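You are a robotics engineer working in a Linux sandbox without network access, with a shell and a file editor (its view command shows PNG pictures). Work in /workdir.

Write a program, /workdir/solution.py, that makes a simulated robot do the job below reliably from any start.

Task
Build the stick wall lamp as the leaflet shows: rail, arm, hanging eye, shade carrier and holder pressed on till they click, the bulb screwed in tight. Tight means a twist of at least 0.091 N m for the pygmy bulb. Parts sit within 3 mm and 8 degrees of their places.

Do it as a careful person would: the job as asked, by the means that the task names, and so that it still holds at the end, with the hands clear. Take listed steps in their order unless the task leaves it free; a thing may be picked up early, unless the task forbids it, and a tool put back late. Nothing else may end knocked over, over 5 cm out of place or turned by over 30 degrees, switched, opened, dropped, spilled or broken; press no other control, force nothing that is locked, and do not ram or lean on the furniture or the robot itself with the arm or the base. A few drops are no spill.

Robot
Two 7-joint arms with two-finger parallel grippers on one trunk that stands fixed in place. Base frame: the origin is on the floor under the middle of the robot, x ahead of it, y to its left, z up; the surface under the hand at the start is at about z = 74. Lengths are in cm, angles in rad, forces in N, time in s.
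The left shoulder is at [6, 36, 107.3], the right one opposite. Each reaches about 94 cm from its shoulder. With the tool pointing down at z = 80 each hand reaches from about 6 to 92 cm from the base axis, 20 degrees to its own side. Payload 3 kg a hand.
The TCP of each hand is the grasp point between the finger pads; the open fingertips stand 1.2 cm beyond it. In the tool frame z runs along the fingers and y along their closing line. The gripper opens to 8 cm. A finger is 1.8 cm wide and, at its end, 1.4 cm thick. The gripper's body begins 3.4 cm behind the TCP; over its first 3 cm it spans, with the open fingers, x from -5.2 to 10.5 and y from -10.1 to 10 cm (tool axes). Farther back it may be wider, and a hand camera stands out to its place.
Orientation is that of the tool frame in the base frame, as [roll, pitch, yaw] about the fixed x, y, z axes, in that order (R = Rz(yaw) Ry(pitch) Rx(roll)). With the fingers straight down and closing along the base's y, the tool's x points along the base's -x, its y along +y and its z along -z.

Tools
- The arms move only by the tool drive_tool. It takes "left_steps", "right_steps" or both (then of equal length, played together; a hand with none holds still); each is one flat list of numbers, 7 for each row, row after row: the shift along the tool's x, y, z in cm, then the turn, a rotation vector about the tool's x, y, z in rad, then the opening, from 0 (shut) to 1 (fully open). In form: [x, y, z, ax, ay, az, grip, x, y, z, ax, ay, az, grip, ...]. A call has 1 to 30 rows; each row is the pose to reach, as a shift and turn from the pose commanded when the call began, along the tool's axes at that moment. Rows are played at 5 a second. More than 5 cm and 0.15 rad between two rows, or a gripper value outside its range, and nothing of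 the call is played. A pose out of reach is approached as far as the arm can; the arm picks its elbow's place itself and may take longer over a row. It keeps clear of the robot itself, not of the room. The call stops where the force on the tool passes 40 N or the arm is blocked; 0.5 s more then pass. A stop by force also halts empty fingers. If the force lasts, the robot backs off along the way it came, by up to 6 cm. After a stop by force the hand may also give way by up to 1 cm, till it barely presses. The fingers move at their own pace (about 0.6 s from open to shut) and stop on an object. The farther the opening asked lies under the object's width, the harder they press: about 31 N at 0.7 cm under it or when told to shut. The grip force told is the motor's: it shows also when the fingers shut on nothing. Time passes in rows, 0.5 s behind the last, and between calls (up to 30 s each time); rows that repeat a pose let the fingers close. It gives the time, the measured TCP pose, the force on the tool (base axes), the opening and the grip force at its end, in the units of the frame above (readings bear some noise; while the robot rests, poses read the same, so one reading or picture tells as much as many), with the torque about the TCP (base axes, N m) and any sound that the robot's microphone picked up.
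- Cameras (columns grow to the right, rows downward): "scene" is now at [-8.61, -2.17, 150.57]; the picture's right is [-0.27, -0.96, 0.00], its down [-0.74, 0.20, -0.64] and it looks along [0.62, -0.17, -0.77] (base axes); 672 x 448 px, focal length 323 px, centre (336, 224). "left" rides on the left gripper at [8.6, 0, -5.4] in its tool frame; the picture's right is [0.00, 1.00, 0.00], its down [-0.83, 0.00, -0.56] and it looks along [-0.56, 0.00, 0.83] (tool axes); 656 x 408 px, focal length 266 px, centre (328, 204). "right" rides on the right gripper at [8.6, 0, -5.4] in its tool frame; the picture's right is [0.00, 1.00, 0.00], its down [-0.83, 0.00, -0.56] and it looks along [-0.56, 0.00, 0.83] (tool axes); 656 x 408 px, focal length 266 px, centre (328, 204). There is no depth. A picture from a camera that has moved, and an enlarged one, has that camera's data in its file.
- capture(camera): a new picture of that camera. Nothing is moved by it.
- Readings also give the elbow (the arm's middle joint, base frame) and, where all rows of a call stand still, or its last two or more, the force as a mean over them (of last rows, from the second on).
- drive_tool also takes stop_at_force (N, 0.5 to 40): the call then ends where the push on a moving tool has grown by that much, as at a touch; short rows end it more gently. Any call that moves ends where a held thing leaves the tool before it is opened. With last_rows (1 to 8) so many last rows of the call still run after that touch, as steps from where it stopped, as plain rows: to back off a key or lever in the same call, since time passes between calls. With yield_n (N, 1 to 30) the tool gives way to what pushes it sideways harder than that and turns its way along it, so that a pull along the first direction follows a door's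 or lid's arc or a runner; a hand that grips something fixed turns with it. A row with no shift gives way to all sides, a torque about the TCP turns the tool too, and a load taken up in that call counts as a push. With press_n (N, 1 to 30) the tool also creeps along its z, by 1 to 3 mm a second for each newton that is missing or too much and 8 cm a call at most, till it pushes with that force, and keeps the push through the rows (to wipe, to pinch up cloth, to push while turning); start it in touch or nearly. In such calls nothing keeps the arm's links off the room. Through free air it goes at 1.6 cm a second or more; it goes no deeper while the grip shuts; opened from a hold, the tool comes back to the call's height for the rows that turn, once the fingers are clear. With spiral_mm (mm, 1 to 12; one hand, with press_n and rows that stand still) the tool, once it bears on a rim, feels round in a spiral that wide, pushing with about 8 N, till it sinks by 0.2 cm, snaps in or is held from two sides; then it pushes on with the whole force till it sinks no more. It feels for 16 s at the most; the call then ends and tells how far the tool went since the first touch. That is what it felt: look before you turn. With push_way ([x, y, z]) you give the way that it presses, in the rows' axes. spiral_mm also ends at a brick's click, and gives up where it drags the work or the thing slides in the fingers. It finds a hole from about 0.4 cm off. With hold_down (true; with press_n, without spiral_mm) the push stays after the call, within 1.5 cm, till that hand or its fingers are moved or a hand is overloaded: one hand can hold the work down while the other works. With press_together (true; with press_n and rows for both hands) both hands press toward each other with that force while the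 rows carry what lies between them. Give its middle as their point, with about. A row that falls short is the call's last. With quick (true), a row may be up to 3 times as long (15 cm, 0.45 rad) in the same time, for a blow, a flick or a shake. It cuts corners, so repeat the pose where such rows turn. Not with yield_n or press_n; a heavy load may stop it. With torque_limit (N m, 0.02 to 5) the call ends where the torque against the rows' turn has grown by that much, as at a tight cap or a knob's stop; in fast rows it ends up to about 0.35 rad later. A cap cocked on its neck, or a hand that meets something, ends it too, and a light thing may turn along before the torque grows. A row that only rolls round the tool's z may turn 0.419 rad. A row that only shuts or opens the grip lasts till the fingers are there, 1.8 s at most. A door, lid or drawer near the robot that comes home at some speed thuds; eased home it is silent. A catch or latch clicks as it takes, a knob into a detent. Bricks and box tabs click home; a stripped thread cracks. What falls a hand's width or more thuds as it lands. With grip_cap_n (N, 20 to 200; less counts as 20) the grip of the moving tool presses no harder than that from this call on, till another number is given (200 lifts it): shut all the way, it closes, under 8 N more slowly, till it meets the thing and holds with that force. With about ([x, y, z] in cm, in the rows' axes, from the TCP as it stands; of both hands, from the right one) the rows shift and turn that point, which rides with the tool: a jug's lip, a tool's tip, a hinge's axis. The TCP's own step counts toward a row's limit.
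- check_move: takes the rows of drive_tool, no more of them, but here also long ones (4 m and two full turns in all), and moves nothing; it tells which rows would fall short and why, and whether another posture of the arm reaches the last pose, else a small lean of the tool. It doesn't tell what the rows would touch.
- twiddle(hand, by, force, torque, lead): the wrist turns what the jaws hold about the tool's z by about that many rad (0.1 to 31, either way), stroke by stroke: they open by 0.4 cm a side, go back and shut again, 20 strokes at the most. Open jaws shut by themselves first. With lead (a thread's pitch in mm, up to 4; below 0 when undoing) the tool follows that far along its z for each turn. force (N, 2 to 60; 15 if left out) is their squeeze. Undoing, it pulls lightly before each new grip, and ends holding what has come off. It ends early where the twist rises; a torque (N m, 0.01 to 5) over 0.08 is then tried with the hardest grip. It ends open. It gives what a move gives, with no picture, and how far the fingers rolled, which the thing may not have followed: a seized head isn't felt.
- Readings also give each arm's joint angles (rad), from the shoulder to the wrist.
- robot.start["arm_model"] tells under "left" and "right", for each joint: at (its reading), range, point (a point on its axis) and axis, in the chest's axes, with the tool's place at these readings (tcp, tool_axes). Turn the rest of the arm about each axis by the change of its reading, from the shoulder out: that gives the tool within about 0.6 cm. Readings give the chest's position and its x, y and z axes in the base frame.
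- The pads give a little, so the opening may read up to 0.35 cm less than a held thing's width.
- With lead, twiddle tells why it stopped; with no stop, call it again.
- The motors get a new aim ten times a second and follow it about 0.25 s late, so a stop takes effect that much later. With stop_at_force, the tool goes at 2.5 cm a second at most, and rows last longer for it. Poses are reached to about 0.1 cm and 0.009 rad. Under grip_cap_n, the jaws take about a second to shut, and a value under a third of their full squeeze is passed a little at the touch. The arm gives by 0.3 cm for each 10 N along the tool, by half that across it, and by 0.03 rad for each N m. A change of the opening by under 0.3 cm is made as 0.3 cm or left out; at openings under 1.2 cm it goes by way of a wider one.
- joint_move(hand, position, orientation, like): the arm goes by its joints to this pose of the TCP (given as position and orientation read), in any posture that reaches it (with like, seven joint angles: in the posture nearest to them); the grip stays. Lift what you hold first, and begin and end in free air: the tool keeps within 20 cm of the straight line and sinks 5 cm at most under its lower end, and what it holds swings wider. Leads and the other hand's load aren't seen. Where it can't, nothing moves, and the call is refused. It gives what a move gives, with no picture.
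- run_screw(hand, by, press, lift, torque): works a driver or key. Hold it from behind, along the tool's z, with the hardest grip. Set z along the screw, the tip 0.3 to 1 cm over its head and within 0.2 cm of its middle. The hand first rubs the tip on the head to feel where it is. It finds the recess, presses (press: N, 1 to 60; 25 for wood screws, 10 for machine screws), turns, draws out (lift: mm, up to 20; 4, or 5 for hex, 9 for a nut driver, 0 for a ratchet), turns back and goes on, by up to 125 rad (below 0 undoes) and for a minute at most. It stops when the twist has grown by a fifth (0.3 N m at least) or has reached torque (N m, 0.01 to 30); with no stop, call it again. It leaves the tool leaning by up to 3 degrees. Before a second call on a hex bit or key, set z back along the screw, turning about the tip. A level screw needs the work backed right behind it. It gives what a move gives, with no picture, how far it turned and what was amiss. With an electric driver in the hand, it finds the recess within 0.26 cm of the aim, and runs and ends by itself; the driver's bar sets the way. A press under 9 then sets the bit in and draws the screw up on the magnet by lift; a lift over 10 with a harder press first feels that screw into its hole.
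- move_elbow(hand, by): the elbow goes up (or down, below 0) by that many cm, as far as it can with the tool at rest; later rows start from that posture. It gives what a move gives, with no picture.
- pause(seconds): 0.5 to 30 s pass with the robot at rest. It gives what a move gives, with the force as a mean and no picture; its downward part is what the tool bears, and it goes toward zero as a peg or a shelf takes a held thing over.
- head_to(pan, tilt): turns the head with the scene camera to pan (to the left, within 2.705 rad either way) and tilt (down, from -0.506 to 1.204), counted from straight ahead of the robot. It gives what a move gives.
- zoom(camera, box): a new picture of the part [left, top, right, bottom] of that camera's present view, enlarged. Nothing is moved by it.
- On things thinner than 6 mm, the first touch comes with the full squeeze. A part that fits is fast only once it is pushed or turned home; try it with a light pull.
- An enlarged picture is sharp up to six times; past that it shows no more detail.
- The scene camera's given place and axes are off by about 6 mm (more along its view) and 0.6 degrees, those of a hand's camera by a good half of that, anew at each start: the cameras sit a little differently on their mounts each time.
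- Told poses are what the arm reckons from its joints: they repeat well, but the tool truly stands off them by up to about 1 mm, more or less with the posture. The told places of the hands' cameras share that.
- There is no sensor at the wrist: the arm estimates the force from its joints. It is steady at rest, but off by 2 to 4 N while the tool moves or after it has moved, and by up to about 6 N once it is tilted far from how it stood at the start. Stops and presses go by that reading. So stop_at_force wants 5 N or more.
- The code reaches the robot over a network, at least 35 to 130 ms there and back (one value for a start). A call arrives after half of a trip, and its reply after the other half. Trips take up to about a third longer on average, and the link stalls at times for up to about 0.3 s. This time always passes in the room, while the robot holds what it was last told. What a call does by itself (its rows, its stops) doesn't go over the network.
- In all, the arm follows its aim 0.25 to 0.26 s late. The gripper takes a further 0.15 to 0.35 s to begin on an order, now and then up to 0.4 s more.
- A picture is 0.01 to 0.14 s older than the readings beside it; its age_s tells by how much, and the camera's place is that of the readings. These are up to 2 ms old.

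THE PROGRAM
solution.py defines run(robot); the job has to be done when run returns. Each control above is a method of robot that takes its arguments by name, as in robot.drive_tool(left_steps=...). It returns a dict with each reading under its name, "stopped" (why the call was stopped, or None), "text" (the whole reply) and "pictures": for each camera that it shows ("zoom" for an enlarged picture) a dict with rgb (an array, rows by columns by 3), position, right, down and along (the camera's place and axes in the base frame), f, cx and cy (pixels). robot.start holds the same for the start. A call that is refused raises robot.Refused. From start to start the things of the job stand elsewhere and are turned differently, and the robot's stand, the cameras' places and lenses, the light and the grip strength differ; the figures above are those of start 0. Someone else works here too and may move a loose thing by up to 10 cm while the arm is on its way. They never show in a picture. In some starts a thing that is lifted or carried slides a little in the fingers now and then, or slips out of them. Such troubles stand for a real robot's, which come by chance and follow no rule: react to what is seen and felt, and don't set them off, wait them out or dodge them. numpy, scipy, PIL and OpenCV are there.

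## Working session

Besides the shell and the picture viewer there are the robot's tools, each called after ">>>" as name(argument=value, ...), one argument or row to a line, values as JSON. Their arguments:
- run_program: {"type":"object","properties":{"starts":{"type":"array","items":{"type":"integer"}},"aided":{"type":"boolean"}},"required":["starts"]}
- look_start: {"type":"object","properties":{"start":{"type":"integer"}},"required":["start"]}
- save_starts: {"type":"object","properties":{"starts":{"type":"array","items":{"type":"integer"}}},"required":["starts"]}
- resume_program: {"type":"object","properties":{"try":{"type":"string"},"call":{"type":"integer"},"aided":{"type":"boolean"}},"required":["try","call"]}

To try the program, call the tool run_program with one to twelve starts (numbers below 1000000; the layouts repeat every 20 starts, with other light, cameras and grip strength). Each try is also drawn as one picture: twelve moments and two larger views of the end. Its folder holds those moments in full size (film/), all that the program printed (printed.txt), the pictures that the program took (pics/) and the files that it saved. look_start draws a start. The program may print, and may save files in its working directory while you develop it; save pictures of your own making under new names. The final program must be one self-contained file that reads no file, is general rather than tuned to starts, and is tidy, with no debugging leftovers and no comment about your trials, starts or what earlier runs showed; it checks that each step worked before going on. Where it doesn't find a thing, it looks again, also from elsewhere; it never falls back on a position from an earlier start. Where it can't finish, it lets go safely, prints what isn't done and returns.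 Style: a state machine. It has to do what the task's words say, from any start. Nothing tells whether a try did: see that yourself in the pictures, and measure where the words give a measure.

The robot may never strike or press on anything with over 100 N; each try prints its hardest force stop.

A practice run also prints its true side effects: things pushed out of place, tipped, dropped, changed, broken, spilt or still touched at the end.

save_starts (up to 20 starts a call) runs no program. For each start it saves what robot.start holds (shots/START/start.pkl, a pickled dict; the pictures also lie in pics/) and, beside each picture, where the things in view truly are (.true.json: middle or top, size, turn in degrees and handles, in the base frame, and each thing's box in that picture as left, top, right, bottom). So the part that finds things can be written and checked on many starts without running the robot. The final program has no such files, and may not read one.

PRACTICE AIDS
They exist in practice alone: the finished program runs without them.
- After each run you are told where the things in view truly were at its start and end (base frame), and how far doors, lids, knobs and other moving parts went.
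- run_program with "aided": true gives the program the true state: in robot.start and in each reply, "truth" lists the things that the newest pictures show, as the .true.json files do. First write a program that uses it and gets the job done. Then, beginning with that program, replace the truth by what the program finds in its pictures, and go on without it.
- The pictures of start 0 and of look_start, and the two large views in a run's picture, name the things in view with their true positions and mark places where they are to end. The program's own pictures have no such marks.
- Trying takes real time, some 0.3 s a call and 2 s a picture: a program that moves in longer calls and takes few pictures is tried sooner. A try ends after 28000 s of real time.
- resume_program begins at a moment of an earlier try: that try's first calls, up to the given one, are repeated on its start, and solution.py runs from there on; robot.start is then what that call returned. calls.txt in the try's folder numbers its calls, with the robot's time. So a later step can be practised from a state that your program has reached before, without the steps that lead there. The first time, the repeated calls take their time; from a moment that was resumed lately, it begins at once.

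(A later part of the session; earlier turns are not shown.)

```bash
cd /workdir && wc -l src/* && cat src/a_geo.py src/b_models.py
```

```text
   101 src/a_geo.py
   305 src/b_models.py
   214 src/c_fit.py
   166 src/d_board.py
    95 src/d_fallen.py
   109 src/d_scene.py
   378 src/e_hand.py
   204 src/e_plan.py
   581 src/f_job.py
  2153 total
"""Builds the stick wall lamp with two arms.

Lengths are in cm.  Unless said otherwise, poses are 4x4 matrices in the frame of the craft
board: origin in the middle of its top, x along its long side to the robot's right, y away
from the robot, z up.
"""
import itertools
from dataclasses import dataclass, field
from functools import cached_property, lru_cache

import cv2
import numpy as np
from scipy import ndimage
from scipy.optimize import least_squares
from scipy.spatial import ConvexHull
from scipy.spatial.transform import Rotation

PI = np.pi
X, Y, Z = np.eye(3)


# ---------------------------------------------------------------------------- poses

def pose(shift=(0, 0, 0), turn=(0, 0, 0)):
    m = np.eye(4)
    m[:3, :3] = Rotation.from_rotvec(turn).as_matrix()
    m[:3, 3] = shift
    return m


def flat(x, y, z=0.0, yaw=0.0):
    return pose((x, y, z), (0, 0, yaw))


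def from_vector(v):
    return pose(v[:3], v[3:6])


def to_vector(m):
    return np.r_[m[:3, 3], Rotation.from_matrix(m[:3, :3]).as_rotvec()]


def inverse(m):
    out = np.eye(4)
    out[:3, :3] = m[:3, :3].T
    out[:3, 3] = -m[:3, :3].T @ m[:3, 3]
    return out


def apply(m, points):
    return np.asarray(points, float) @ m[:3, :3].T + m[:3, 3]


def apart(a, b):
    """Distance and angle between two poses."""
    v = to_vector(inverse(a) @ b)
    return np.linalg.norm(v[:3]), np.linalg.norm(v[3:])


def between(a, b, share):
    return a @ from_vector(to_vector(inverse(a) @ b) * share)


def raised(m, height):
    return flat(0, 0, height) @ m


def backed(m, distance):
    return m @ pose((0, 0, -distance))


def aligning(a, b):
    """The least turn that takes direction a to direction b."""
    return pose(turn=Rotation.align_vectors([b], [a])[0].as_rotvec())


def axes_at(point, y, z):
    """The pose with this y axis whose z axis comes nearest to z."""
    m = pose(point)
    x = unit(np.cross(y, z))
    m[:3, :3] = np.c_[x, y, np.cross(x, y)]
    return m


def yaw_of(m):
    return np.arctan2(m[1, 0], m[0, 0])


def unit(v):
    return v / np.maximum(np.linalg.norm(v, axis=-1, keepdims=True), 1e-9)


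def lattice(*axes):
    return np.stack(np.meshgrid(*axes, indexing="ij"), -1).reshape(-1, len(axes))


def span(reach, step):
    n = int(np.ceil(reach / step - 1e-6))
    return np.arange(-n, n + 1) * step


# ---------------------------------------------------------------------------- shapes

def box(x0, x1, y0, y1, z0, z1):
    return lattice((x0, x1), (y0, y1), (z0, z1)).astype(float)


def square(half, z0, z1):
    return box(-half, half, -half, half, z0, z1)


def arc(a, b, radius, start=0.0, end=2 * PI, n=33):
    t = np.linspace(start, end, n)
    return np.c_[a + radius * np.cos(t), b + radius * np.sin(t)]


def level(outline, z):
    return np.c_[np.asarray(outline, float), np.full(len(outline), z)]


def frame(x, half, z):
    return level([(x - half, -half), (x + half, -half), (x + half, half), (x - half, half),
                  (x - half, -half)], z)


def lathe(profile, x=0.0, n=32):
    return np.vstack([level(arc(x, 0, r, n=n + 1)[:-1], z) for r, z in profile])


def slab(outline, y0, y1):
    """An outline in the xz plane, drawn out along y."""
    return np.array([(x, y, z) for x, z in outline for y in (y0, y1)], float)


def stick(a, b, y0, y1, radius=0.475):
    """A lolly stick with round ends about the points a and b of the xz plane."""
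    t = np.arctan2(b[1] - a[1], b[0] - a[0])
    return slab(np.vstack([arc(*b, radius, t - PI / 2, t + PI / 2, 11),
                           arc(*a, radius, t + PI / 2, t + 3 * PI / 2, 11)]), y0, y1)


class Shape:
    """A union of convex solids, with the points on its edges that a camera can pick out.

    Marks are further lines on its surface, blanks are solids whose edges do not show, and
    glass hides nothing."""

    def __init__(self, solids=(), marks=(), blanks=(), glass=(), step=0.15):
        self.source = (solids, marks, blanks, glass)
        self.hulls = hulls = [ConvexHull(s) for s in (*glass, *solids, *blanks)]
        self.corners = [h.points[h.vertices] for h in hulls]
        self.planes = [np.unique(h.equations.round(5), axis=0) for h in hulls]
        self.opaque = self.planes[len(glass):]
        self.lows, self.highs = np.array([(h.min_bound, h.max_bound) for h in hulls]).transpose(1, 0, 2)
        self.low, self.high = self.lows.min(0), self.highs.max(0)
        self.middle = (self.low + self.high) / 2
        self.radius = np.linalg.norm(np.vstack(self.corners) - self.middle, axis=1).max()
        rows = [np.zeros((0, 13))]
        for k, hull in enumerate(hulls[:len(glass) + len(solids)]):
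            edges = np.vstack([self._samples(*e, step) for e in self._edges(hull)])
            at, n1, n2 = edges[:, :3], edges[:, 6:9], edges[:, 9:12]
            filled = sum(self.holds(at + 0.02 * unit(way), skip=k).astype(int)
                         for way in (n1 - n2, n2 - n1, n1 + n2))
            rows.append(edges[filled % 2 == 0])
        for line in marks:
            rows += [self._samples(a, b, np.zeros(3), np.zeros(3), step)
                     for a, b in zip(line[:-1], line[1:])]
        rows = np.vstack(rows)
        self.at, self.along, self.n1, self.n2 = (rows[:, i:i + 3] for i in (0, 3, 6, 9))
        self.length = rows[:, 12]
        self.sharp = (self.n1 * self.n2).sum(1) < 0.85

    def bounds(self, margin=0.0):
        return box(*np.c_[self.low - margin, self.high + margin].ravel())

    @staticmethod
    def _edges(hull):
        for i, j in itertools.product(range(len(hull.simplices)), range(3)):
            other = hull.neighbors[i, j]
            n1, n2 = hull.equations[i, :3], hull.equations[other, :3]
            if other > i and n1 @ n2 < 0.9999:
                yield (*hull.points[np.delete(hull.simplices[i], j)], n1, n2)

    @staticmethod
    def _samples(a, b, n1, n2, step):
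        length = np.linalg.norm(b - a)
        n = max(1, round(length / step))
        at = a + np.outer((np.arange(n) + 0.5) / n, b - a)
        return np.c_[at, np.tile(np.r_[unit(b - a), n1, n2, length / n], (n, 1))]

    @cached_property
    def wire(self):
        """Points along the edges of all its solids."""
        lines = [np.linspace(a, b, 2 + min(50, int(np.linalg.norm(b - a) / 0.4)))
                 for hull in self.hulls for a, b, _, _ in self._edges(hull)]
        points = np.vstack(self.corners + lines)
        return points[np.unique((points / 0.25).round(), axis=0, return_index=True)[1]]

    def _distance(self, points, k):
        far = np.linalg.norm(np.maximum(np.maximum(self.lows[k] - points, points - self.highs[k]), 0), axis=1)
        near = (points @ self.planes[k][:, :3].T + self.planes[k][:, 3]).max(1)
        return np.where(far > 0, np.maximum(far, near), near)

    def distance(self, points, skip=None):
        """A lower bound of the distance to the surface; below zero inside."""
        return np.min([np.full(len(points), np.inf) if k == skip else self._distance(points, k)
                       for k in range(len(self.hulls))], axis=0)

    def nearest(self, points, limit):
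        """The least distance of the points, or the limit if that is less."""
        def about(low, high):
            return points[((points > low - limit) & (points < high + limit)).all(1)]

        points = about(self.low, self.high)
        if len(points):
            for k in np.nonzero(((self.lows - limit < points.max(0)) & (self.highs + limit > points.min(0))).all(1))[0]:
                limit = self._distance(about(self.lows[k], self.highs[k]), k).min(initial=limit)
        return limit

    def holds(self, points, skip=None):
        return self.distance(points, skip) < 0

    def hides(self, points, eye):
        """Which of the points this shape hides from the eye."""
        rays = eye - points
        first = 0.04 / np.linalg.norm(rays, axis=1)
        hidden = np.zeros(len(points), bool)
        for planes in self.opaque:
            height = points @ planes[:, :3].T + planes[:, 3] + 0.012
            rate = rays @ planes[:, :3].T
            t = -height / np.where(np.abs(rate) < 1e-9, 1e-9, rate)
            enter = np.maximum(np.where(rate <= -1e-9, t, -np.inf).max(1), first)
            leave = np.minimum(np.where(rate > -1e-9, t, np.inf).min(1), 1.0)
            hidden |= enter < leave
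        return hidden

    def outline(self, eye):
        """Indices of the creases and contours that face the eye."""
        rays = eye - self.at
        a, b = (rays * self.n1).sum(1), (rays * self.n2).sum(1)
        return np.nonzero(np.where(self.sharp, np.maximum(a, b) >= 0, a * b < 0))[0]


def plate_shape():
    def wall(x0, x1, inner, outer):
        lip = inner + 0.13 * np.sign(outer - inner)
        return np.vstack([box(x0, x1, inner, outer, 0.6, 1.07), box(x0, x1, lip, outer, 1.2, 1.2)])

    solids = [lathe([(0.25, 0.6), (0.25, 1.3), (0.14, 1.45)], x, 16) for x in (-5.8, 3.2)]
    solids.append(np.vstack([square(0.25, 0.6, 1.35), square(0.13, 1.5, 1.5)]) + (-9.8, 0, 0))
    for side in (1, -1):
        solids += [wall(-8.85, -3.11, 1.43 * side, 1.76 * side),
                   wall(-8.85, -4.65, 0.96 * side, 0.62 * side),
                   box(-8.85, -8.54, 0.96 * side, 1.43 * side, 0.6, 1.19),
                   box(-3.46, -3.11, 1.05 * side, 1.43 * side, 0.6, 1.19)]
    ends = [level([(x, -5.1), (x, 5.1)], 0.6) for x in (-10.65, 10.65)]
    return Shape(solids, ends, [box(-10.65, 10.65, -5.55, 5.55, 0, 0.6)])


def rail_shape(*stand):
    left = np.vstack([arc(-5.225, 0.475, 0.475, PI / 2, 3 * PI / 2, 11),
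                      [(-3.21, 0), (-3.21, 0.85), (-3.31, 0.95)]])
    right = np.vstack([arc(5.225, 0.475, 0.475, -PI / 2, PI / 2, 11),
                       [(-2.19, 0), (-2.19, 0.85), (-2.09, 0.95)]])
    holes = [frame(x, 0.29, z) for x in (-4.5, 4.5) for z in (0, 0.95)]
    return Shape([slab(left, -0.5, 0.5), slab(right, -0.5, 0.5), box(-3.21, -2.19, -0.5, 0.5, 0, 0.65), *stand],
                 holes)


def brace_shape(*stand):
    return Shape([box(-2.5, 2.5, -0.19, 0.19, 0, 0.95), box(1.55, 2.5, -0.19, 0.19, 0.95, 5.8),
                  stick((-1.84, 0.8), (1.97, 6.0), -0.19, 0.19, 0.465), *stand])


def arm_shape(*stand):
    leg = np.vstack([arc(0, 0.475, 0.475, PI, 2 * PI, 11), [(0.475, 10.6), (-0.475, 10.6)]])
    tenon = np.vstack([box(-0.475, 0.475, -0.5, 0.5, 0.6, 11.68), box(-0.35, 0.35, -0.5, 0.5, 11.79, 11.79)])
    return Shape([slab(leg, 0.54, 0.93), slab(leg, -0.54, -0.93), tenon, *stand])


def eye_shape(*stand):
    ring = [level(arc(-2.05, 0, r, 0.45, 2 * PI - 0.45), 0.11) for r in (0.93, 0.72)]
    return Shape([square(0.59, 0, 1.18), box(-1.25, -0.59, -0.39, 0.39, 0, 0.2), *stand],
                 [frame(0, 0.29, 1.18), frame(0, 0.29, 0), *ring],
                 [lathe([(0.9, 0.05), (0.9, 0.1)], -2.05, 12)], step=0.08)


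def carrier_shape(*stand):
    ring = lathe([(2.44, 1.64), (2.44, 2.35), (2.2, 2.65)])
    return Shape([square(0.93, 0, 1.24), square(2.89, 1.24, 1.64), ring, *stand], [frame(0, 1.04, 2.65)])


def holder_shape(*stand):
    barrel = lathe([(1.5, 0.9), (1.5, 4.22), (1.4, 4.3)])
    return Shape([square(0.9, 0, 0.9), barrel, *stand], [level(arc(0, 0, 0.9), 4.3)])


def bulb_shape(*stand):
    thread = lathe([(0.28, 0), (0.66, 0.5), (0.66, 1.6)], n=24)
    cap = lathe([(0.66, 1.6), (0.78, 1.85), (0.78, 2.3)], n=24)
    glass = lathe([(0.72, 2.3), (1.0, 3.0), (1.22, 3.7), (1.28, 4.5), (1.16, 5.3), (0.85, 5.9),
                   (0.38, 6.32), (0.05, 6.43)], n=24)
    return Shape([thread, cap, *stand], glass=[glass])


def shade_shape(*stand):
    slat = stick((0, 0.47), (0, 10.92), 2.62, 2.8, 0.47)
    return Shape([*(apply(flat(0, 0, 0, k * PI / 8), slat) for k in range(16)), *stand], step=0.3)


def palm_boxes():
    """The palm, camera and wrist in the tool frame."""
    sizes = [(-2.3, 2.3, -10.1, 10.1, -11, -3.4), (-5.2, -2.3, -1.8, 1.8, -8.4, -4.4),
             (2.3, 8.0, -1.5, 1.5, -10.0, -6.5), (7.4, 11.0, -1.5, 1.5, -8.5, -4.9),
             (-4.5, 4.5, -4.5, 4.5, -29, -11), (-3, 3, -9, -4.5, -15, -11)]
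    return [box(*size) for size in sizes]


def finger_boxes(gap):
    return [box(-half, half, side * gap / 2, side * (gap / 2 + thick), z0, z1)
            for side in (1, -1) for half, thick, z0, z1 in ((0.92, 1.42, -0.8, 1.2), (1.1, 2.3, -3.4, -0.8))]


PALM = Shape(blanks=palm_boxes())


@lru_cache(64)
def fingers_shape(gap):
    return Shape(blanks=finger_boxes(gap))


@lru_cache(64)
def hand_shape(gap):
    return Shape(blanks=palm_boxes() + finger_boxes(gap))


@dataclass(eq=False)
class Kind:
    """What is known of a part beforehand.  Its own frame has its origin in the middle of its foot."""
    name: str
    build: object            # makes its shape
    stand: tuple = ()        # solids of the stand that it is kept on
    stand_z: float = 0.0     # height of its foot when on the stand
    turns: int = 1           # it is the same after this share of a full turn
    sides: int = 2           # directions from which the fingers can close on it to fit it
    grips: tuple = ()        # where they do so, the best place first
    width: float = 0.0       # their gap on it
    lean: float = 0.45       # how far they may lean
    room: float = 1.0        # how much farther they open on each side
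    squeeze: float = 200     # limit of the grip force
    entry: float = 0.0       # its way from the first possible touch to its place
    hover: float = 1.0       # how far over that touch it is brought in
    clicks: bool = False
    sight: float = 3.0       # radius of the region about its foot that shows the fit
    rests: tuple = ()        # its directions that may point up once it has fallen
    pinches: tuple = ()      # ways to hold it then: middle, closing line (None across a round axis) and gap

    def __post_init__(self):
        self.shape = self.build()
        self.stored = self.build(*self.stand) if self.stand else self.shape
        self.round = self.sides > 4


PLATE = Kind("back plate", plate_shape)
RAIL = Kind(
    "rail", rail_shape, [box(x - 0.3, x + 0.3, -1.2, 1.2, -0.8, 0) for x in (-3.2, 3.2)], 0.8,
    grips=[(0, 0, 1.45), (0, 0, 1.7), (1.4, 0, 1.45), (2.6, 0, 1.45)], width=0.95, entry=0.85, clicks=True, sight=6.0,
    rests=(Z, -Z, Y, -Y), pinches=[((x, 0, 0.475), line, 0.93) for x in (-4.6, -1, 1, 3, 4.6) for line in (Y, Z)])
BRACE = Kind(
    "brace", brace_shape, [box(-2.96, 2.96, -0.62, 0.62, 0, 0.8)],
    grips=[(1.6, 0, 6.0), (-0.4, 0, 3.4)], width=0.35, lean=0.9, room=0.42, entry=0.6, sight=4.0,
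    rests=(Y, -Y, Z, -X, (0.81, 0, -0.59)),
    pinches=[((0, 0, 0.5), X, 4.95), ((1.97, 0, 3.23), Z, 6.42), ((0.72, 0, 1.3), (0.807, 0, -0.591), 4.38),
             ((-1.6, 0, 0.8), Y, 0.35), ((2.0, 0, 0.6), Y, 0.35), ((1.8, 0, 5.4), Y, 0.35)])
ARM = Kind(
    "arm", arm_shape, [box(-1.1, 1.1, -1.57, 1.57, 0, 2.4)], turns=2,
    grips=[(0, 0, 9.8)], width=1.82, entry=6.45, clicks=True, sight=7.0, rests=(X, Y, Z, -Z),
    pinches=[((0, 0, z), line, gap) for z in (1.2, 3.5, 6, 9.5) for line, gap in ((Y, 1.82), (X, 0.91))])
EYE = Kind(
    "hanging eye", eye_shape, [square(0.21, 0, 0.7)],
    grips=[(-0.25, 0, 1.55), (0.1, 0, 1.8)], width=1.12, room=0.7, entry=0.9, clicks=True, rests=(Z, -Z, Y, -Y, -X),
    pinches=[((0, 0, 0.6), Y, 1.12), ((0, 0, 0.6), Z, 1.12), ((-2.1, 0, 0.1), Y, 1.8), ((-2.3, 0, 0.1), Z, 0.17)])
CARRIER = Kind(
    "shade carrier", carrier_shape, [square(0.45, 0, 1.0)], turns=4, sides=4,
    grips=[(0, 0, 1.8), (0, 0, 2.2)], width=5.71, lean=0.75, entry=1.2, clicks=True, sight=4.5,
    rests=(Z, -Z, (0.54, 0, 0.84), X),
    pinches=[((0, 0, z), line, gap) for z, gap in ((1.44, 5.71), (0.6, 1.82)) for line in (X, Y)])
HOLDER = Kind(
    "holder", holder_shape, [square(1.65, -0.1, 0.9)], 0.1, turns=4, sides=16,
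    grips=[(0, 0, 3.3), (0, 0, 3.9)], width=2.9, lean=1.05, entry=0.95, clicks=True, sight=4.0, rests=(Z, -Z, X, X + Y),
    pinches=[((0, 0, 1.5), None, 2.9), ((0, 0, 3.3), None, 2.9), ((0, 0, 0.4), X, 1.76), ((0, 0, 0.4), Y, 1.76)])
BULB = Kind(
    "bulb", bulb_shape, [lathe([(1.5, 0), (1.5, 1.7)], n=24)], turns=16, sides=16,
    grips=[(0, 0, 4.4)], width=2.45, lean=0, squeeze=20, entry=1.65, rests=(Z, (0.99, 0, 0.156)),
    pinches=[((0, 0, 1.5), None, 1.42), ((0, 0, 4.4), None, 2.45)])
SHADE = Kind(
    "shade", shade_shape, [lathe([(2.25, 0), (2.25, 0.6)])], turns=16, sides=16,
    grips=[(0, 0, 9.6)], width=5.6, squeeze=20, entry=1.0, hover=9.3, sight=5.0, rests=(Z, X),
    pinches=[((0, 0, z), None, 5.6) for z in (1.8, 5.7, 9.6)])

# The leaflet's steps: each part with its place on the back plate.
STEPS = [(RAIL, (-1.3, 0, 0.6)), (BRACE, (-6.0, 1.2, 0.6)), (BRACE, (-6.0, -1.2, 0.6)),
         (ARM, (-4.0, 0, 0.65)), (EYE, (-9.8, 0, 0.6)), (CARRIER, (-4.0, 0, 11.25)),
         (HOLDER, (-4.0, 0, 12.95)), (BULB, (-4.0, 0, 15.6)), (SHADE, (-4.0, 0, 12.89))]
```

```bash
cd /workdir && cat src/c_fit.py src/d_board.py
```

```text
# ---------------------------------------------------------------------------- fitting shapes to pictures

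CHANCE = 0.3        # the share of a shape's edges that may match where it is not
SURE = 0.36         # the share from which it counts as seen


class View:
    """A picture with the pose of its camera, and the solids that may block the sight."""

    def __init__(self, picture, camera, blockers=()):
        self.rgb = np.asarray(picture["rgb"], np.float32)[..., :3]
        self.f, self.centre = picture["f"], np.array([picture["cx"], picture["cy"]], float)
        self.size = np.array(self.rgb.shape[1::-1])
        self.camera, self.blockers = camera, list(blockers)
        self.play = (0,) * 6
        self._maps = {}

    def project(self, points):
        """Pixel coordinates and depths."""
        q = (points - self.camera[:3, 3]) @ self.camera[:3, :3]
        depth = np.maximum(q[..., 2], 1e-3)
        return self.centre + self.f * q[..., :2] / depth[..., None], depth

    def cast(self, pixels, z=0.0):
        """Where the rays through these pixels meet a level plane."""
        rays = np.c_[(pixels - self.centre) / self.f, np.ones(len(pixels))] @ self.camera[:3, :3].T
        return self.camera[:3, 3] + rays * ((z - self.camera[2, 3]) / np.minimum(rays[:, 2:], -1e-3))

    def shows(self, pixels, margin=3):
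        return ((pixels > margin) & (pixels < self.size - margin)).all(-1)

    @staticmethod
    def sample(image, pixels):
        grid = (pixels.reshape(len(pixels), -1, 2) - 0.5).astype(np.float32)
        out = cv2.remap(image, grid, None, cv2.INTER_LINEAR, borderMode=cv2.BORDER_REPLICATE)
        return out.reshape(pixels.shape[:-1] + image.shape[2:])

    def covered(self, solids, margin):
        """Where convex solids show in the picture."""
        mask = np.zeros(self.rgb.shape[:2], np.uint8)
        for corners in solids:
            pixels, depth = self.project(corners)
            if depth.min() > 1:
                cv2.fillConvexPoly(mask, cv2.convexHull(pixels.astype(np.int32)), 1)
        return cv2.dilate(mask, np.ones((2 * margin + 1,) * 2)) > 0

    def green(self):
        """Where the picture has the colour of the board."""
        r, g, b = np.moveaxis(np.log(cv2.GaussianBlur(self.rgb, (0, 0), 0.7) + 5), -1, 0)
        return (g - r > 0.08) & (g - b > 0.15) & (g - b < 0.6)

    def edge_maps(self, slack):
        """For twelve directions, how clear an edge lies within slack pixels of each pixel."""
        slack = max(1, round(slack))
        if slack not in self._maps:
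            blur = max(1.0, 0.3 * slack)
            image = cv2.GaussianBlur(self.rgb, (0, 0), blur)
            gain = (blur + 1.0) / 8 / (image.mean(2, keepdims=True) + 25)
            gx, gy = (cv2.Sobel(image, cv2.CV_32F, *d) * gain for d in ((1, 0), (0, 1)))
            xx, xy, yy = (gx * gx).mean(2), (gx * gy).mean(2), (gy * gy).mean(2)
            disc = cv2.getStructuringElement(cv2.MORPH_ELLIPSE, (2 * slack + 1,) * 2)
            maps = []
            for t in np.arange(12) * PI / 12:
                c, s = np.float32(np.cos(t)), np.float32(np.sin(t))
                across = c * c * xx + 2 * c * s * xy + s * s * yy
                clear = (across / (xx + yy + 1e-9)) ** 4 * across / (across + 0.06 ** 2)
                maps.append(cv2.GaussianBlur(cv2.dilate(clear, disc), (0, 0), 0.5 * slack))
            self._maps[slack] = np.array(maps)
        return self._maps[slack]


@dataclass(eq=False)
class Body:
    """A shape at a pose, which a fit may change by about `play` along and about the axes `axes`."""
    shape: Shape
    pose: np.ndarray
    play: tuple = (0, 0, 0, 0, 0, 0)
    axes: np.ndarray = None
    support: float = 0.0
    seen: float = 0.0

    @property
    def evidence(self):
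        return (self.support - CHANCE) * self.seen

    def near(self, points, distance):
        return self.shape.nearest(apply(inverse(self.pose), points), distance) < distance

    def pivot(self):
        return self.pose @ pose(self.shape.middle) if self.axes is None else self.axes


def visible_edges(view, body, others):
    """Edge points of a body in a view: places, pixels, normals, pixels per cm and lengths."""
    eye = view.camera[:3, 3]
    shape = body.shape
    index = shape.outline(apply(inverse(body.pose), eye))
    points = apply(body.pose, shape.at[index])
    keep = view.shows(view.project(points)[0]) & (points[:, 2] > -0.02)
    for other in (body, *others, *view.blockers):
        back = inverse(other.pose)
        keep[keep] = ~other.shape.hides(apply(back, points[keep]), apply(back, eye))
    index, points = index[keep], points[keep]
    pixels, depth = view.project(points)
    run = (view.project(points + 0.01 * shape.along[index] @ body.pose[:3, :3].T)[0] - pixels) / 0.01
    scale = view.f / depth
    length = shape.length[index] * np.linalg.norm(run, axis=1) / scale
    return points, pixels, unit(run[:, ::-1] * (1, -1)), scale, length


def nearest_edges(view, pixels, normals, reach):
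    """Offset in pixels and clearness of the best edge along each normal."""
    steps = np.arange(-np.ceil(reach) - 4, np.ceil(reach) + 4.1, 0.5)
    sideways = (normals[:, ::-1] * (1, -1))[:, None, None] * np.linspace(-2, 2, 3)[:, None]
    patch = view.sample(view.rgb, (pixels[:, None] + normals[:, None] * steps[:, None])[:, :, None] + sideways)
    profile = patch.mean(2)
    slope = np.sqrt((ndimage.gaussian_filter1d(profile, 2.0, axis=1, order=1) ** 2).mean(2)) * 2
    contrast = 2 * slope / (profile.mean(2) + 25)
    clear = contrast ** 2 / (contrast ** 2 + 0.05 ** 2)
    peak = (slope >= np.roll(slope, 1, 1)) & (slope > np.roll(slope, -1, 1)) & (np.abs(steps) <= reach)
    merit = peak * clear * contrast ** 0.3 * np.exp(-(steps / reach) ** 2)
    rows, k = np.arange(len(pixels)), merit.argmax(1).clip(1, len(steps) - 2)
    before, at, after = (slope[rows, k + d] for d in (-1, 0, 1))
    offset = steps[k] + (0.25 * (before - after) / np.minimum(before - 2 * at + after, -1e-6)).clip(-0.5, 0.5)
    return offset, clear[rows, k] * peak[rows, k]


def refine(views, bodies, fixed=(), reaches=(0.15, 0.1, 0.06, 0.05)):
    """Moves the bodies, and the cameras if they have play, till the edges match the pictures."""
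    play = np.concatenate([item.play for item in (*bodies, *views)]).astype(float)
    free = play > 0
    total = np.zeros(len(play))
    for reach in reaches:
        rows, misses, weights, owners, lengths, slack = [], [], [], [], [], []
        for (v, view), (b, body) in itertools.product(enumerate(views), enumerate(bodies)):
            others = [o for o in (*bodies, *fixed) if o is not body]
            points, pixels, normals, scale, length = visible_edges(view, body, others)
            if not len(points):
                continue
            offset, clear = nearest_edges(view, pixels, normals, max(1.5, reach * np.median(scale)))
            lever = np.c_[normals, -((pixels - view.centre) / view.f * normals).sum(1)] @ view.camera[:3, :3].T
            row = np.zeros((len(points), len(play)))
            for column, axes, sign in ((b, body.pivot(), 1), (len(bodies) + v, view.camera, -1)):
                local = lever @ axes[:3, :3]
                row[:, 6 * column:6 * column + 6] = sign * np.c_[local, np.cross(apply(inverse(axes), points), local)]
            rows.append(row[:, free])
            misses.append(offset / scale)
            weights.append(clear)
            lengths.append(length)
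            slack.append(np.maximum(0.04, 0.8 / scale))
            owners.append(np.full(len(points), b))
        if not rows:
            break
        rows, misses, weights, owners, lengths, slack = map(np.concatenate, (rows, misses, weights, owners, lengths, slack))
        step, left = np.zeros(len(play)), misses
        for _ in range(5):
            w = weights * lengths / 0.03 ** 2 / (1 + (left / (0.35 * reach)) ** 2)
            step[free] = np.linalg.solve(rows.T @ (rows * w[:, None]) + np.diag(play[free] ** -2.0),
                                         rows.T @ (w * misses) - total[free] / play[free] ** 2)
            left = misses - rows @ step[free]
        total += step
        for b, body in enumerate(bodies):
            axes = body.pivot()
            body.pose = axes @ from_vector(step[6 * b:6 * b + 6]) @ inverse(axes) @ body.pose
            mine = owners == b
            body.seen = lengths[mine].sum()
            body.support = (weights * lengths * np.exp(-(left / slack) ** 2))[mine].sum() / max(body.seen, 1.0)
        for v, view in enumerate(views, len(bodies)):
            view.camera = view.camera @ from_vector(step[6 * v:6 * v + 6])


def search(views, body, moves, slack, fixed=(), keep=3):
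    """The best distinct (score, pose) among moves (vectors in the body's pivot axes) by their edges."""
    axes = body.pivot()
    turns = Rotation.from_rotvec(moves[:, 3:]).as_matrix()
    score, least = np.zeros(len(moves)), 0.0
    for view in views:
        points, _, normals, scale, length = visible_edges(view, body, fixed)
        if len(points) < 5:
            continue
        pick = np.searchsorted(np.cumsum(length), (np.arange(200) + 0.5) / 200 * length.sum())
        maps = view.edge_maps(slack * np.median(scale))
        way = np.round(np.arctan2(normals[pick, 1], normals[pick, 0]) / PI * 12).astype(int) % 12
        local = apply(inverse(axes), points[pick]) @ turns.transpose(0, 2, 1) + moves[:, None, :3]
        pixels = view.project(apply(axes, local))[0]
        u, v = np.moveaxis(pixels.clip(0, view.size - 1).astype(int), -1, 0)
        score += np.where(view.shows(pixels, 0), maps[way, v, u], 0.2).mean(1) * length.sum()
        least += CHANCE * length.sum()
    metric = moves * np.r_[1, 1, 1, [np.linalg.norm(body.shape.high - body.shape.low) / 3] * 3]
    found = []
    while len(found) < keep and score.max() > 0:
        best = score.argmax()
        found.append((score[best] - least, axes @ from_vector(moves[best]) @ inverse(axes) @ body.pose))
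        score[np.linalg.norm(metric - metric[best], axis=1) < 2.5 * slack] = 0
    return found


def locate(views, body, ranges, fixed=(), step=0.12):
    """Fits a body that may be off by the given ranges along and about its pivot axes."""
    radius = np.linalg.norm(body.shape.high - body.shape.low) / 2
    while True:
        grids = [span(r, step if k < 3 else step / radius * 1.5) for k, r in enumerate(ranges)]
        if np.prod([len(g) for g in grids]) < 12000:
            break
        step *= 1.15
    best = Body(body.shape, body.pose, body.play, body.axes)
    for _, start in search(views, body, lattice(*grids), 0.6 * step, fixed):
        trial = Body(body.shape, start, body.play, body.axes)
        refine(views, [trial], fixed, (1.3 * step, 0.12, 0.08, 0.05))
        if trial.support * trial.seen > best.support * best.seen:
            best = trial
    return best


# ---------------------------------------------------------------------------- the board and what is on it

BOARD = np.array([37.0, 15.0])      # half its length and width
TABLE_Z, BOARD_THICKNESS = 74.0, 1.9
BOARD_RIM = Shape([box(-37, 37, -15, 15, -0.015, 0)], step=0.5)
VOXEL = 0.3


def camera_pose(picture):
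    u, _, v = np.linalg.svd(np.array([picture["right"], picture["down"], picture["along"]], float).T)
    m = pose(picture["position"])
    m[:3, :3] = u @ v
    return m


def find_board(picture):
    """The rough pose of the board in the base frame, or None if it is not wholly in the picture."""
    view = View(picture, camera_pose(picture))
    mask = cv2.morphologyEx(view.green().astype(np.uint8), cv2.MORPH_OPEN, np.ones((3, 3)))
    count, labels, stats, _ = cv2.connectedComponentsWithStats(mask)
    if count < 2:
        return None
    rows, columns = np.nonzero(labels == 1 + stats[1:, cv2.CC_STAT_AREA].argmax())
    z = TABLE_Z + BOARD_THICKNESS
    points = view.cast(np.c_[columns, rows] + 0.5, z)[:, :2].astype(np.float32)
    centre, sides, angle = cv2.minAreaRect(points)
    if np.abs(np.sort(sides)[::-1] - 2 * BOARD).max() > 3.5:
        return None
    yaw = np.radians(angle if sides[0] > sides[1] else angle + 90)
    return flat(*centre, z, yaw % PI - PI)


def grid_lines(view, reach):
    """Points of the board's grid, with the pixels at which they show and the lines' normals there."""
    across = lattice(np.arange(-35, 36, 2.0), np.arange(-13.5, 14, 1.0), [0.0])
    along = lattice(np.arange(-34.5, 35, 1.0), np.arange(-14, 15, 2.0), [0.0])
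    points = np.vstack([across, along])
    ways = np.repeat([(0, 1.0, 0), (1.0, 0, 0)], [len(across), len(along)], axis=0)
    pixels, depth = view.project(points)
    keep = view.shows(pixels, 8) & (depth > 3)
    points, ways, pixels = points[keep], ways[keep], pixels[keep]
    if len(points) < 50:
        return points, pixels, pixels
    run = view.project(points + 0.3 * ways)[0] - pixels
    normals = unit(run[:, ::-1] * (1, -1))
    scale = 10 * np.abs(((view.project(points + 0.1 * ways[:, [1, 0, 2]])[0] - pixels) * normals).sum(1))
    steps = span(reach + 0.25, 0.02)
    patch = (pixels[:, None] + normals[:, None] * np.outer(scale, steps)[..., None])[:, :, None]
    patch = patch + run[:, None, None] * np.linspace(-1, 1, 7)[:, None]
    width = max(0.05, 0.8 / np.median(scale)) / 0.02
    profile = view.sample(np.log(view.rgb.sum(2) + 10), patch).mean(2).astype(float)
    ridge = -ndimage.gaussian_filter1d(profile, width, axis=1, order=2, mode="nearest", truncate=6) * width ** 2
    rows, k = np.arange(len(points)), ridge[:, 12:-12].argmax(1) + 12
    before, at, after = (ridge[rows, k + d] for d in (-1, 0, 1))
    offset = steps[k] + 0.01 * (before - after) / np.minimum(before - 2 * at + after, -1e-9)
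    clean = view.sample(cv2.erode(view.green().astype(np.float32), np.ones((3, 3))), patch).min((1, 2)) > 0.5
    good = clean & (at > 0.008) & (at >= np.maximum(before, after)) & (scale > 3.5)
    return points[good], (pixels + normals * (offset * scale)[:, None])[good], normals[good]


def register(view, rough):
    """Corrects a wide view's camera pose by the board's rim and grid.  Tells whether that worked."""
    mask = np.repeat(view.green()[..., None] * 200.0, 3, axis=2)
    outline = View({"rgb": mask, "f": view.f, "cx": view.centre[0], "cy": view.centre[1]}, view.camera, view.blockers)
    rim = Body(BOARD_RIM, np.eye(4), (2, 2, 0.5, 0.005, 0.005, 0.05))
    if rough:
        moves = lattice(span(3.6, 0.3), span(3, 0.3), [0], [0], [0], span(0.04, 0.01))
        found = search([outline], rim, moves, 0.4, keep=1)
        if not found:
            return False
        rim.pose = found[0][1]
    refine([outline], [rim], reaches=(1.2, 0.8, 0.5))
    view.camera = inverse(rim.pose) @ view.camera
    for reach in (0.7, 0.4, 0.2):
        points, pixels, normals = grid_lines(view, reach)
        if len(points) < 150:
            return False
        start = view.camera

        def misses(change):
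            view.camera = start @ from_vector(change)
            return ((view.project(points)[0] - pixels) * normals).sum(1)

        left = misses(least_squares(misses, np.zeros(6), loss="soft_l1", f_scale=0.3).x)
    return np.median(np.abs(left)) < 0.4


def calibrate(told, true, board):
    """The board's pose in the base frame and the camera's offset, from told and true camera poses."""
    def misses(x):
        each = [to_vector(inverse(board @ from_vector(x[:6]) @ b) @ a @ from_vector(x[6:])) for a, b in zip(told, true)]
        return np.r_[(np.array(each) / ((0.04,) * 3 + (0.001,) * 3)).ravel(), x[6:] / ((0.4,) * 3 + (0.006,) * 3)]

    fit = least_squares(misses, np.zeros(12), loss="soft_l1")
    return board @ from_vector(fit.x[:6]), from_vector(fit.x[6:]), np.abs(fit.fun).max()


def carve(views):
    """A voxel map over the board: 1 where a thing may be, 0 where the board shows through."""
    axes = span(BOARD[0], VOXEL), span(BOARD[1], VOXEL), (np.arange(40) + 0.5) * VOXEL
    points = lattice(*axes)
    free, hidden = np.zeros(len(points), bool), np.zeros(len(points), int)
    for view in views:
        pixels, depth = view.project(points)
        index = np.nonzero(view.shows(pixels) & (depth > 3))[0]
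        u, v = pixels[index].astype(int).T
        green = cv2.erode(view.green().astype(np.uint8), np.ones((2, 2)))[v, u] > 0
        free[index[green]] = True
        hidden[index] += (np.abs(view.cast(pixels[index])[:, :2]) < BOARD - 0.3).all(1)
    return np.where(free, 0, np.where(hidden > 1, 1, 0.3)).astype(np.float32).reshape([len(a) for a in axes])


def match(volume, shape, rest, keep=4):
    """The best (score, pose) of a shape in the voxel map, lying as `rest` has it and turned any way."""
    corners = apply(rest, np.vstack(shape.corners))
    centre = np.r_[(corners.min(0) + corners.max(0))[:2] / 2, 0]
    radius = np.linalg.norm((corners - centre)[:, :2], axis=1).max()
    low, high = corners.min(0) - 1.2, corners.max(0) + 1.2
    low[2], high[2] = 0.1, min(high[2], volume.shape[2] * VOXEL - 0.01)
    cloud = np.random.default_rng(0).uniform(low, high, (6000, 3))
    distance = shape.distance(apply(inverse(rest), cloud))
    inner, outer = cloud[distance < 0][:120], cloud[(distance > 0.5) & (distance < 1.2)]
    shaded = sum(shape.hides(apply(inverse(rest), outer - np.outer(outer[:, 2] + 0.1, way)),
                             apply(inverse(rest), 1e4 * np.array(way))).astype(int)
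                 for way in ((0, 0, 1), (0.7, 0, 1), (-0.7, 0, 1), (0, 0.7, 1), (0, -0.7, 1)))
    outer = outer[shaded < 3][:200]
    weights = np.r_[np.full(len(inner), 1 / len(inner)), np.full(len(outer), -1 / len(outer))].astype(np.float32)
    pad = int((radius + 2) / VOXEL) + 2
    layers = np.ascontiguousarray(np.pad(volume, ((pad, pad), (pad, pad), (0, 0))).transpose(2, 0, 1))
    nx, ny = volume.shape[:2]
    best, best_yaw = np.full((nx, ny), -1, np.float32), np.zeros((nx, ny))
    for yaw in np.linspace(0, 2 * PI, 4 * int(np.ceil(PI * radius / 0.9)), endpoint=False):
        cells = apply(flat(0, 0, 0, yaw), np.vstack([inner, outer]) - centre) / VOXEL + (pad + 0.5, pad + 0.5, 0)
        score = np.zeros((nx, ny), np.float32)
        for (i, j, k), weight in zip(cells.astype(int), weights):
            score += weight * layers[k, i:i + nx, j:j + ny]
        best_yaw[score > best] = yaw
        best = np.maximum(best, score)
    found = []
    for _ in range(keep):
        i, j = np.unravel_index(best.argmax(), best.shape)
        at = flat((i - nx // 2) * VOXEL, (j - ny // 2) * VOXEL, 0, best_yaw[i, j])
        found.append((float(best[i, j]), at @ pose(-centre) @ rest))
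        best[max(0, i - 7):i + 8, max(0, j - 7):j + 8] = -1
    return found


def fit_level(views, shape, at, reach, turn=0.4, fixed=()):
    """The best fit of a shape that has been shifted and turned on the level."""
    body = Body(shape, at, (1, 1, 0.03, 0, 0, 0.2), pose(apply(at, shape.middle)))
    turn = min(turn, 2 * reach / np.linalg.norm(np.ptp(apply(at, shape.bounds()), axis=0)[:2]))
    return locate(views, body, (reach, reach, 0, 0, 0, turn), fixed)


def find_standing(views, volume, shape, height, flips):
    """(merit, fit) of an upright shape wherever the voxel map may hold it."""
    found, middle = match(volume, shape, flat(0, 0, height)), pose(shape.middle)
    for score, at in found:
        if score > found[0][0] - 0.2:
            fits = [fit_level(views, shape, at @ middle @ flat(0, 0, 0, flip) @ inverse(middle), 0.5) for flip in flips]
            best = max(fits, key=lambda fit: fit.support)
            log('  standing %.2f %.2f/%.0f' % (score, best.support, best.seen), to_vector(best.pose)[[0, 1, 5]])
            if best.support > SURE:
                yield score + best.support, best
```

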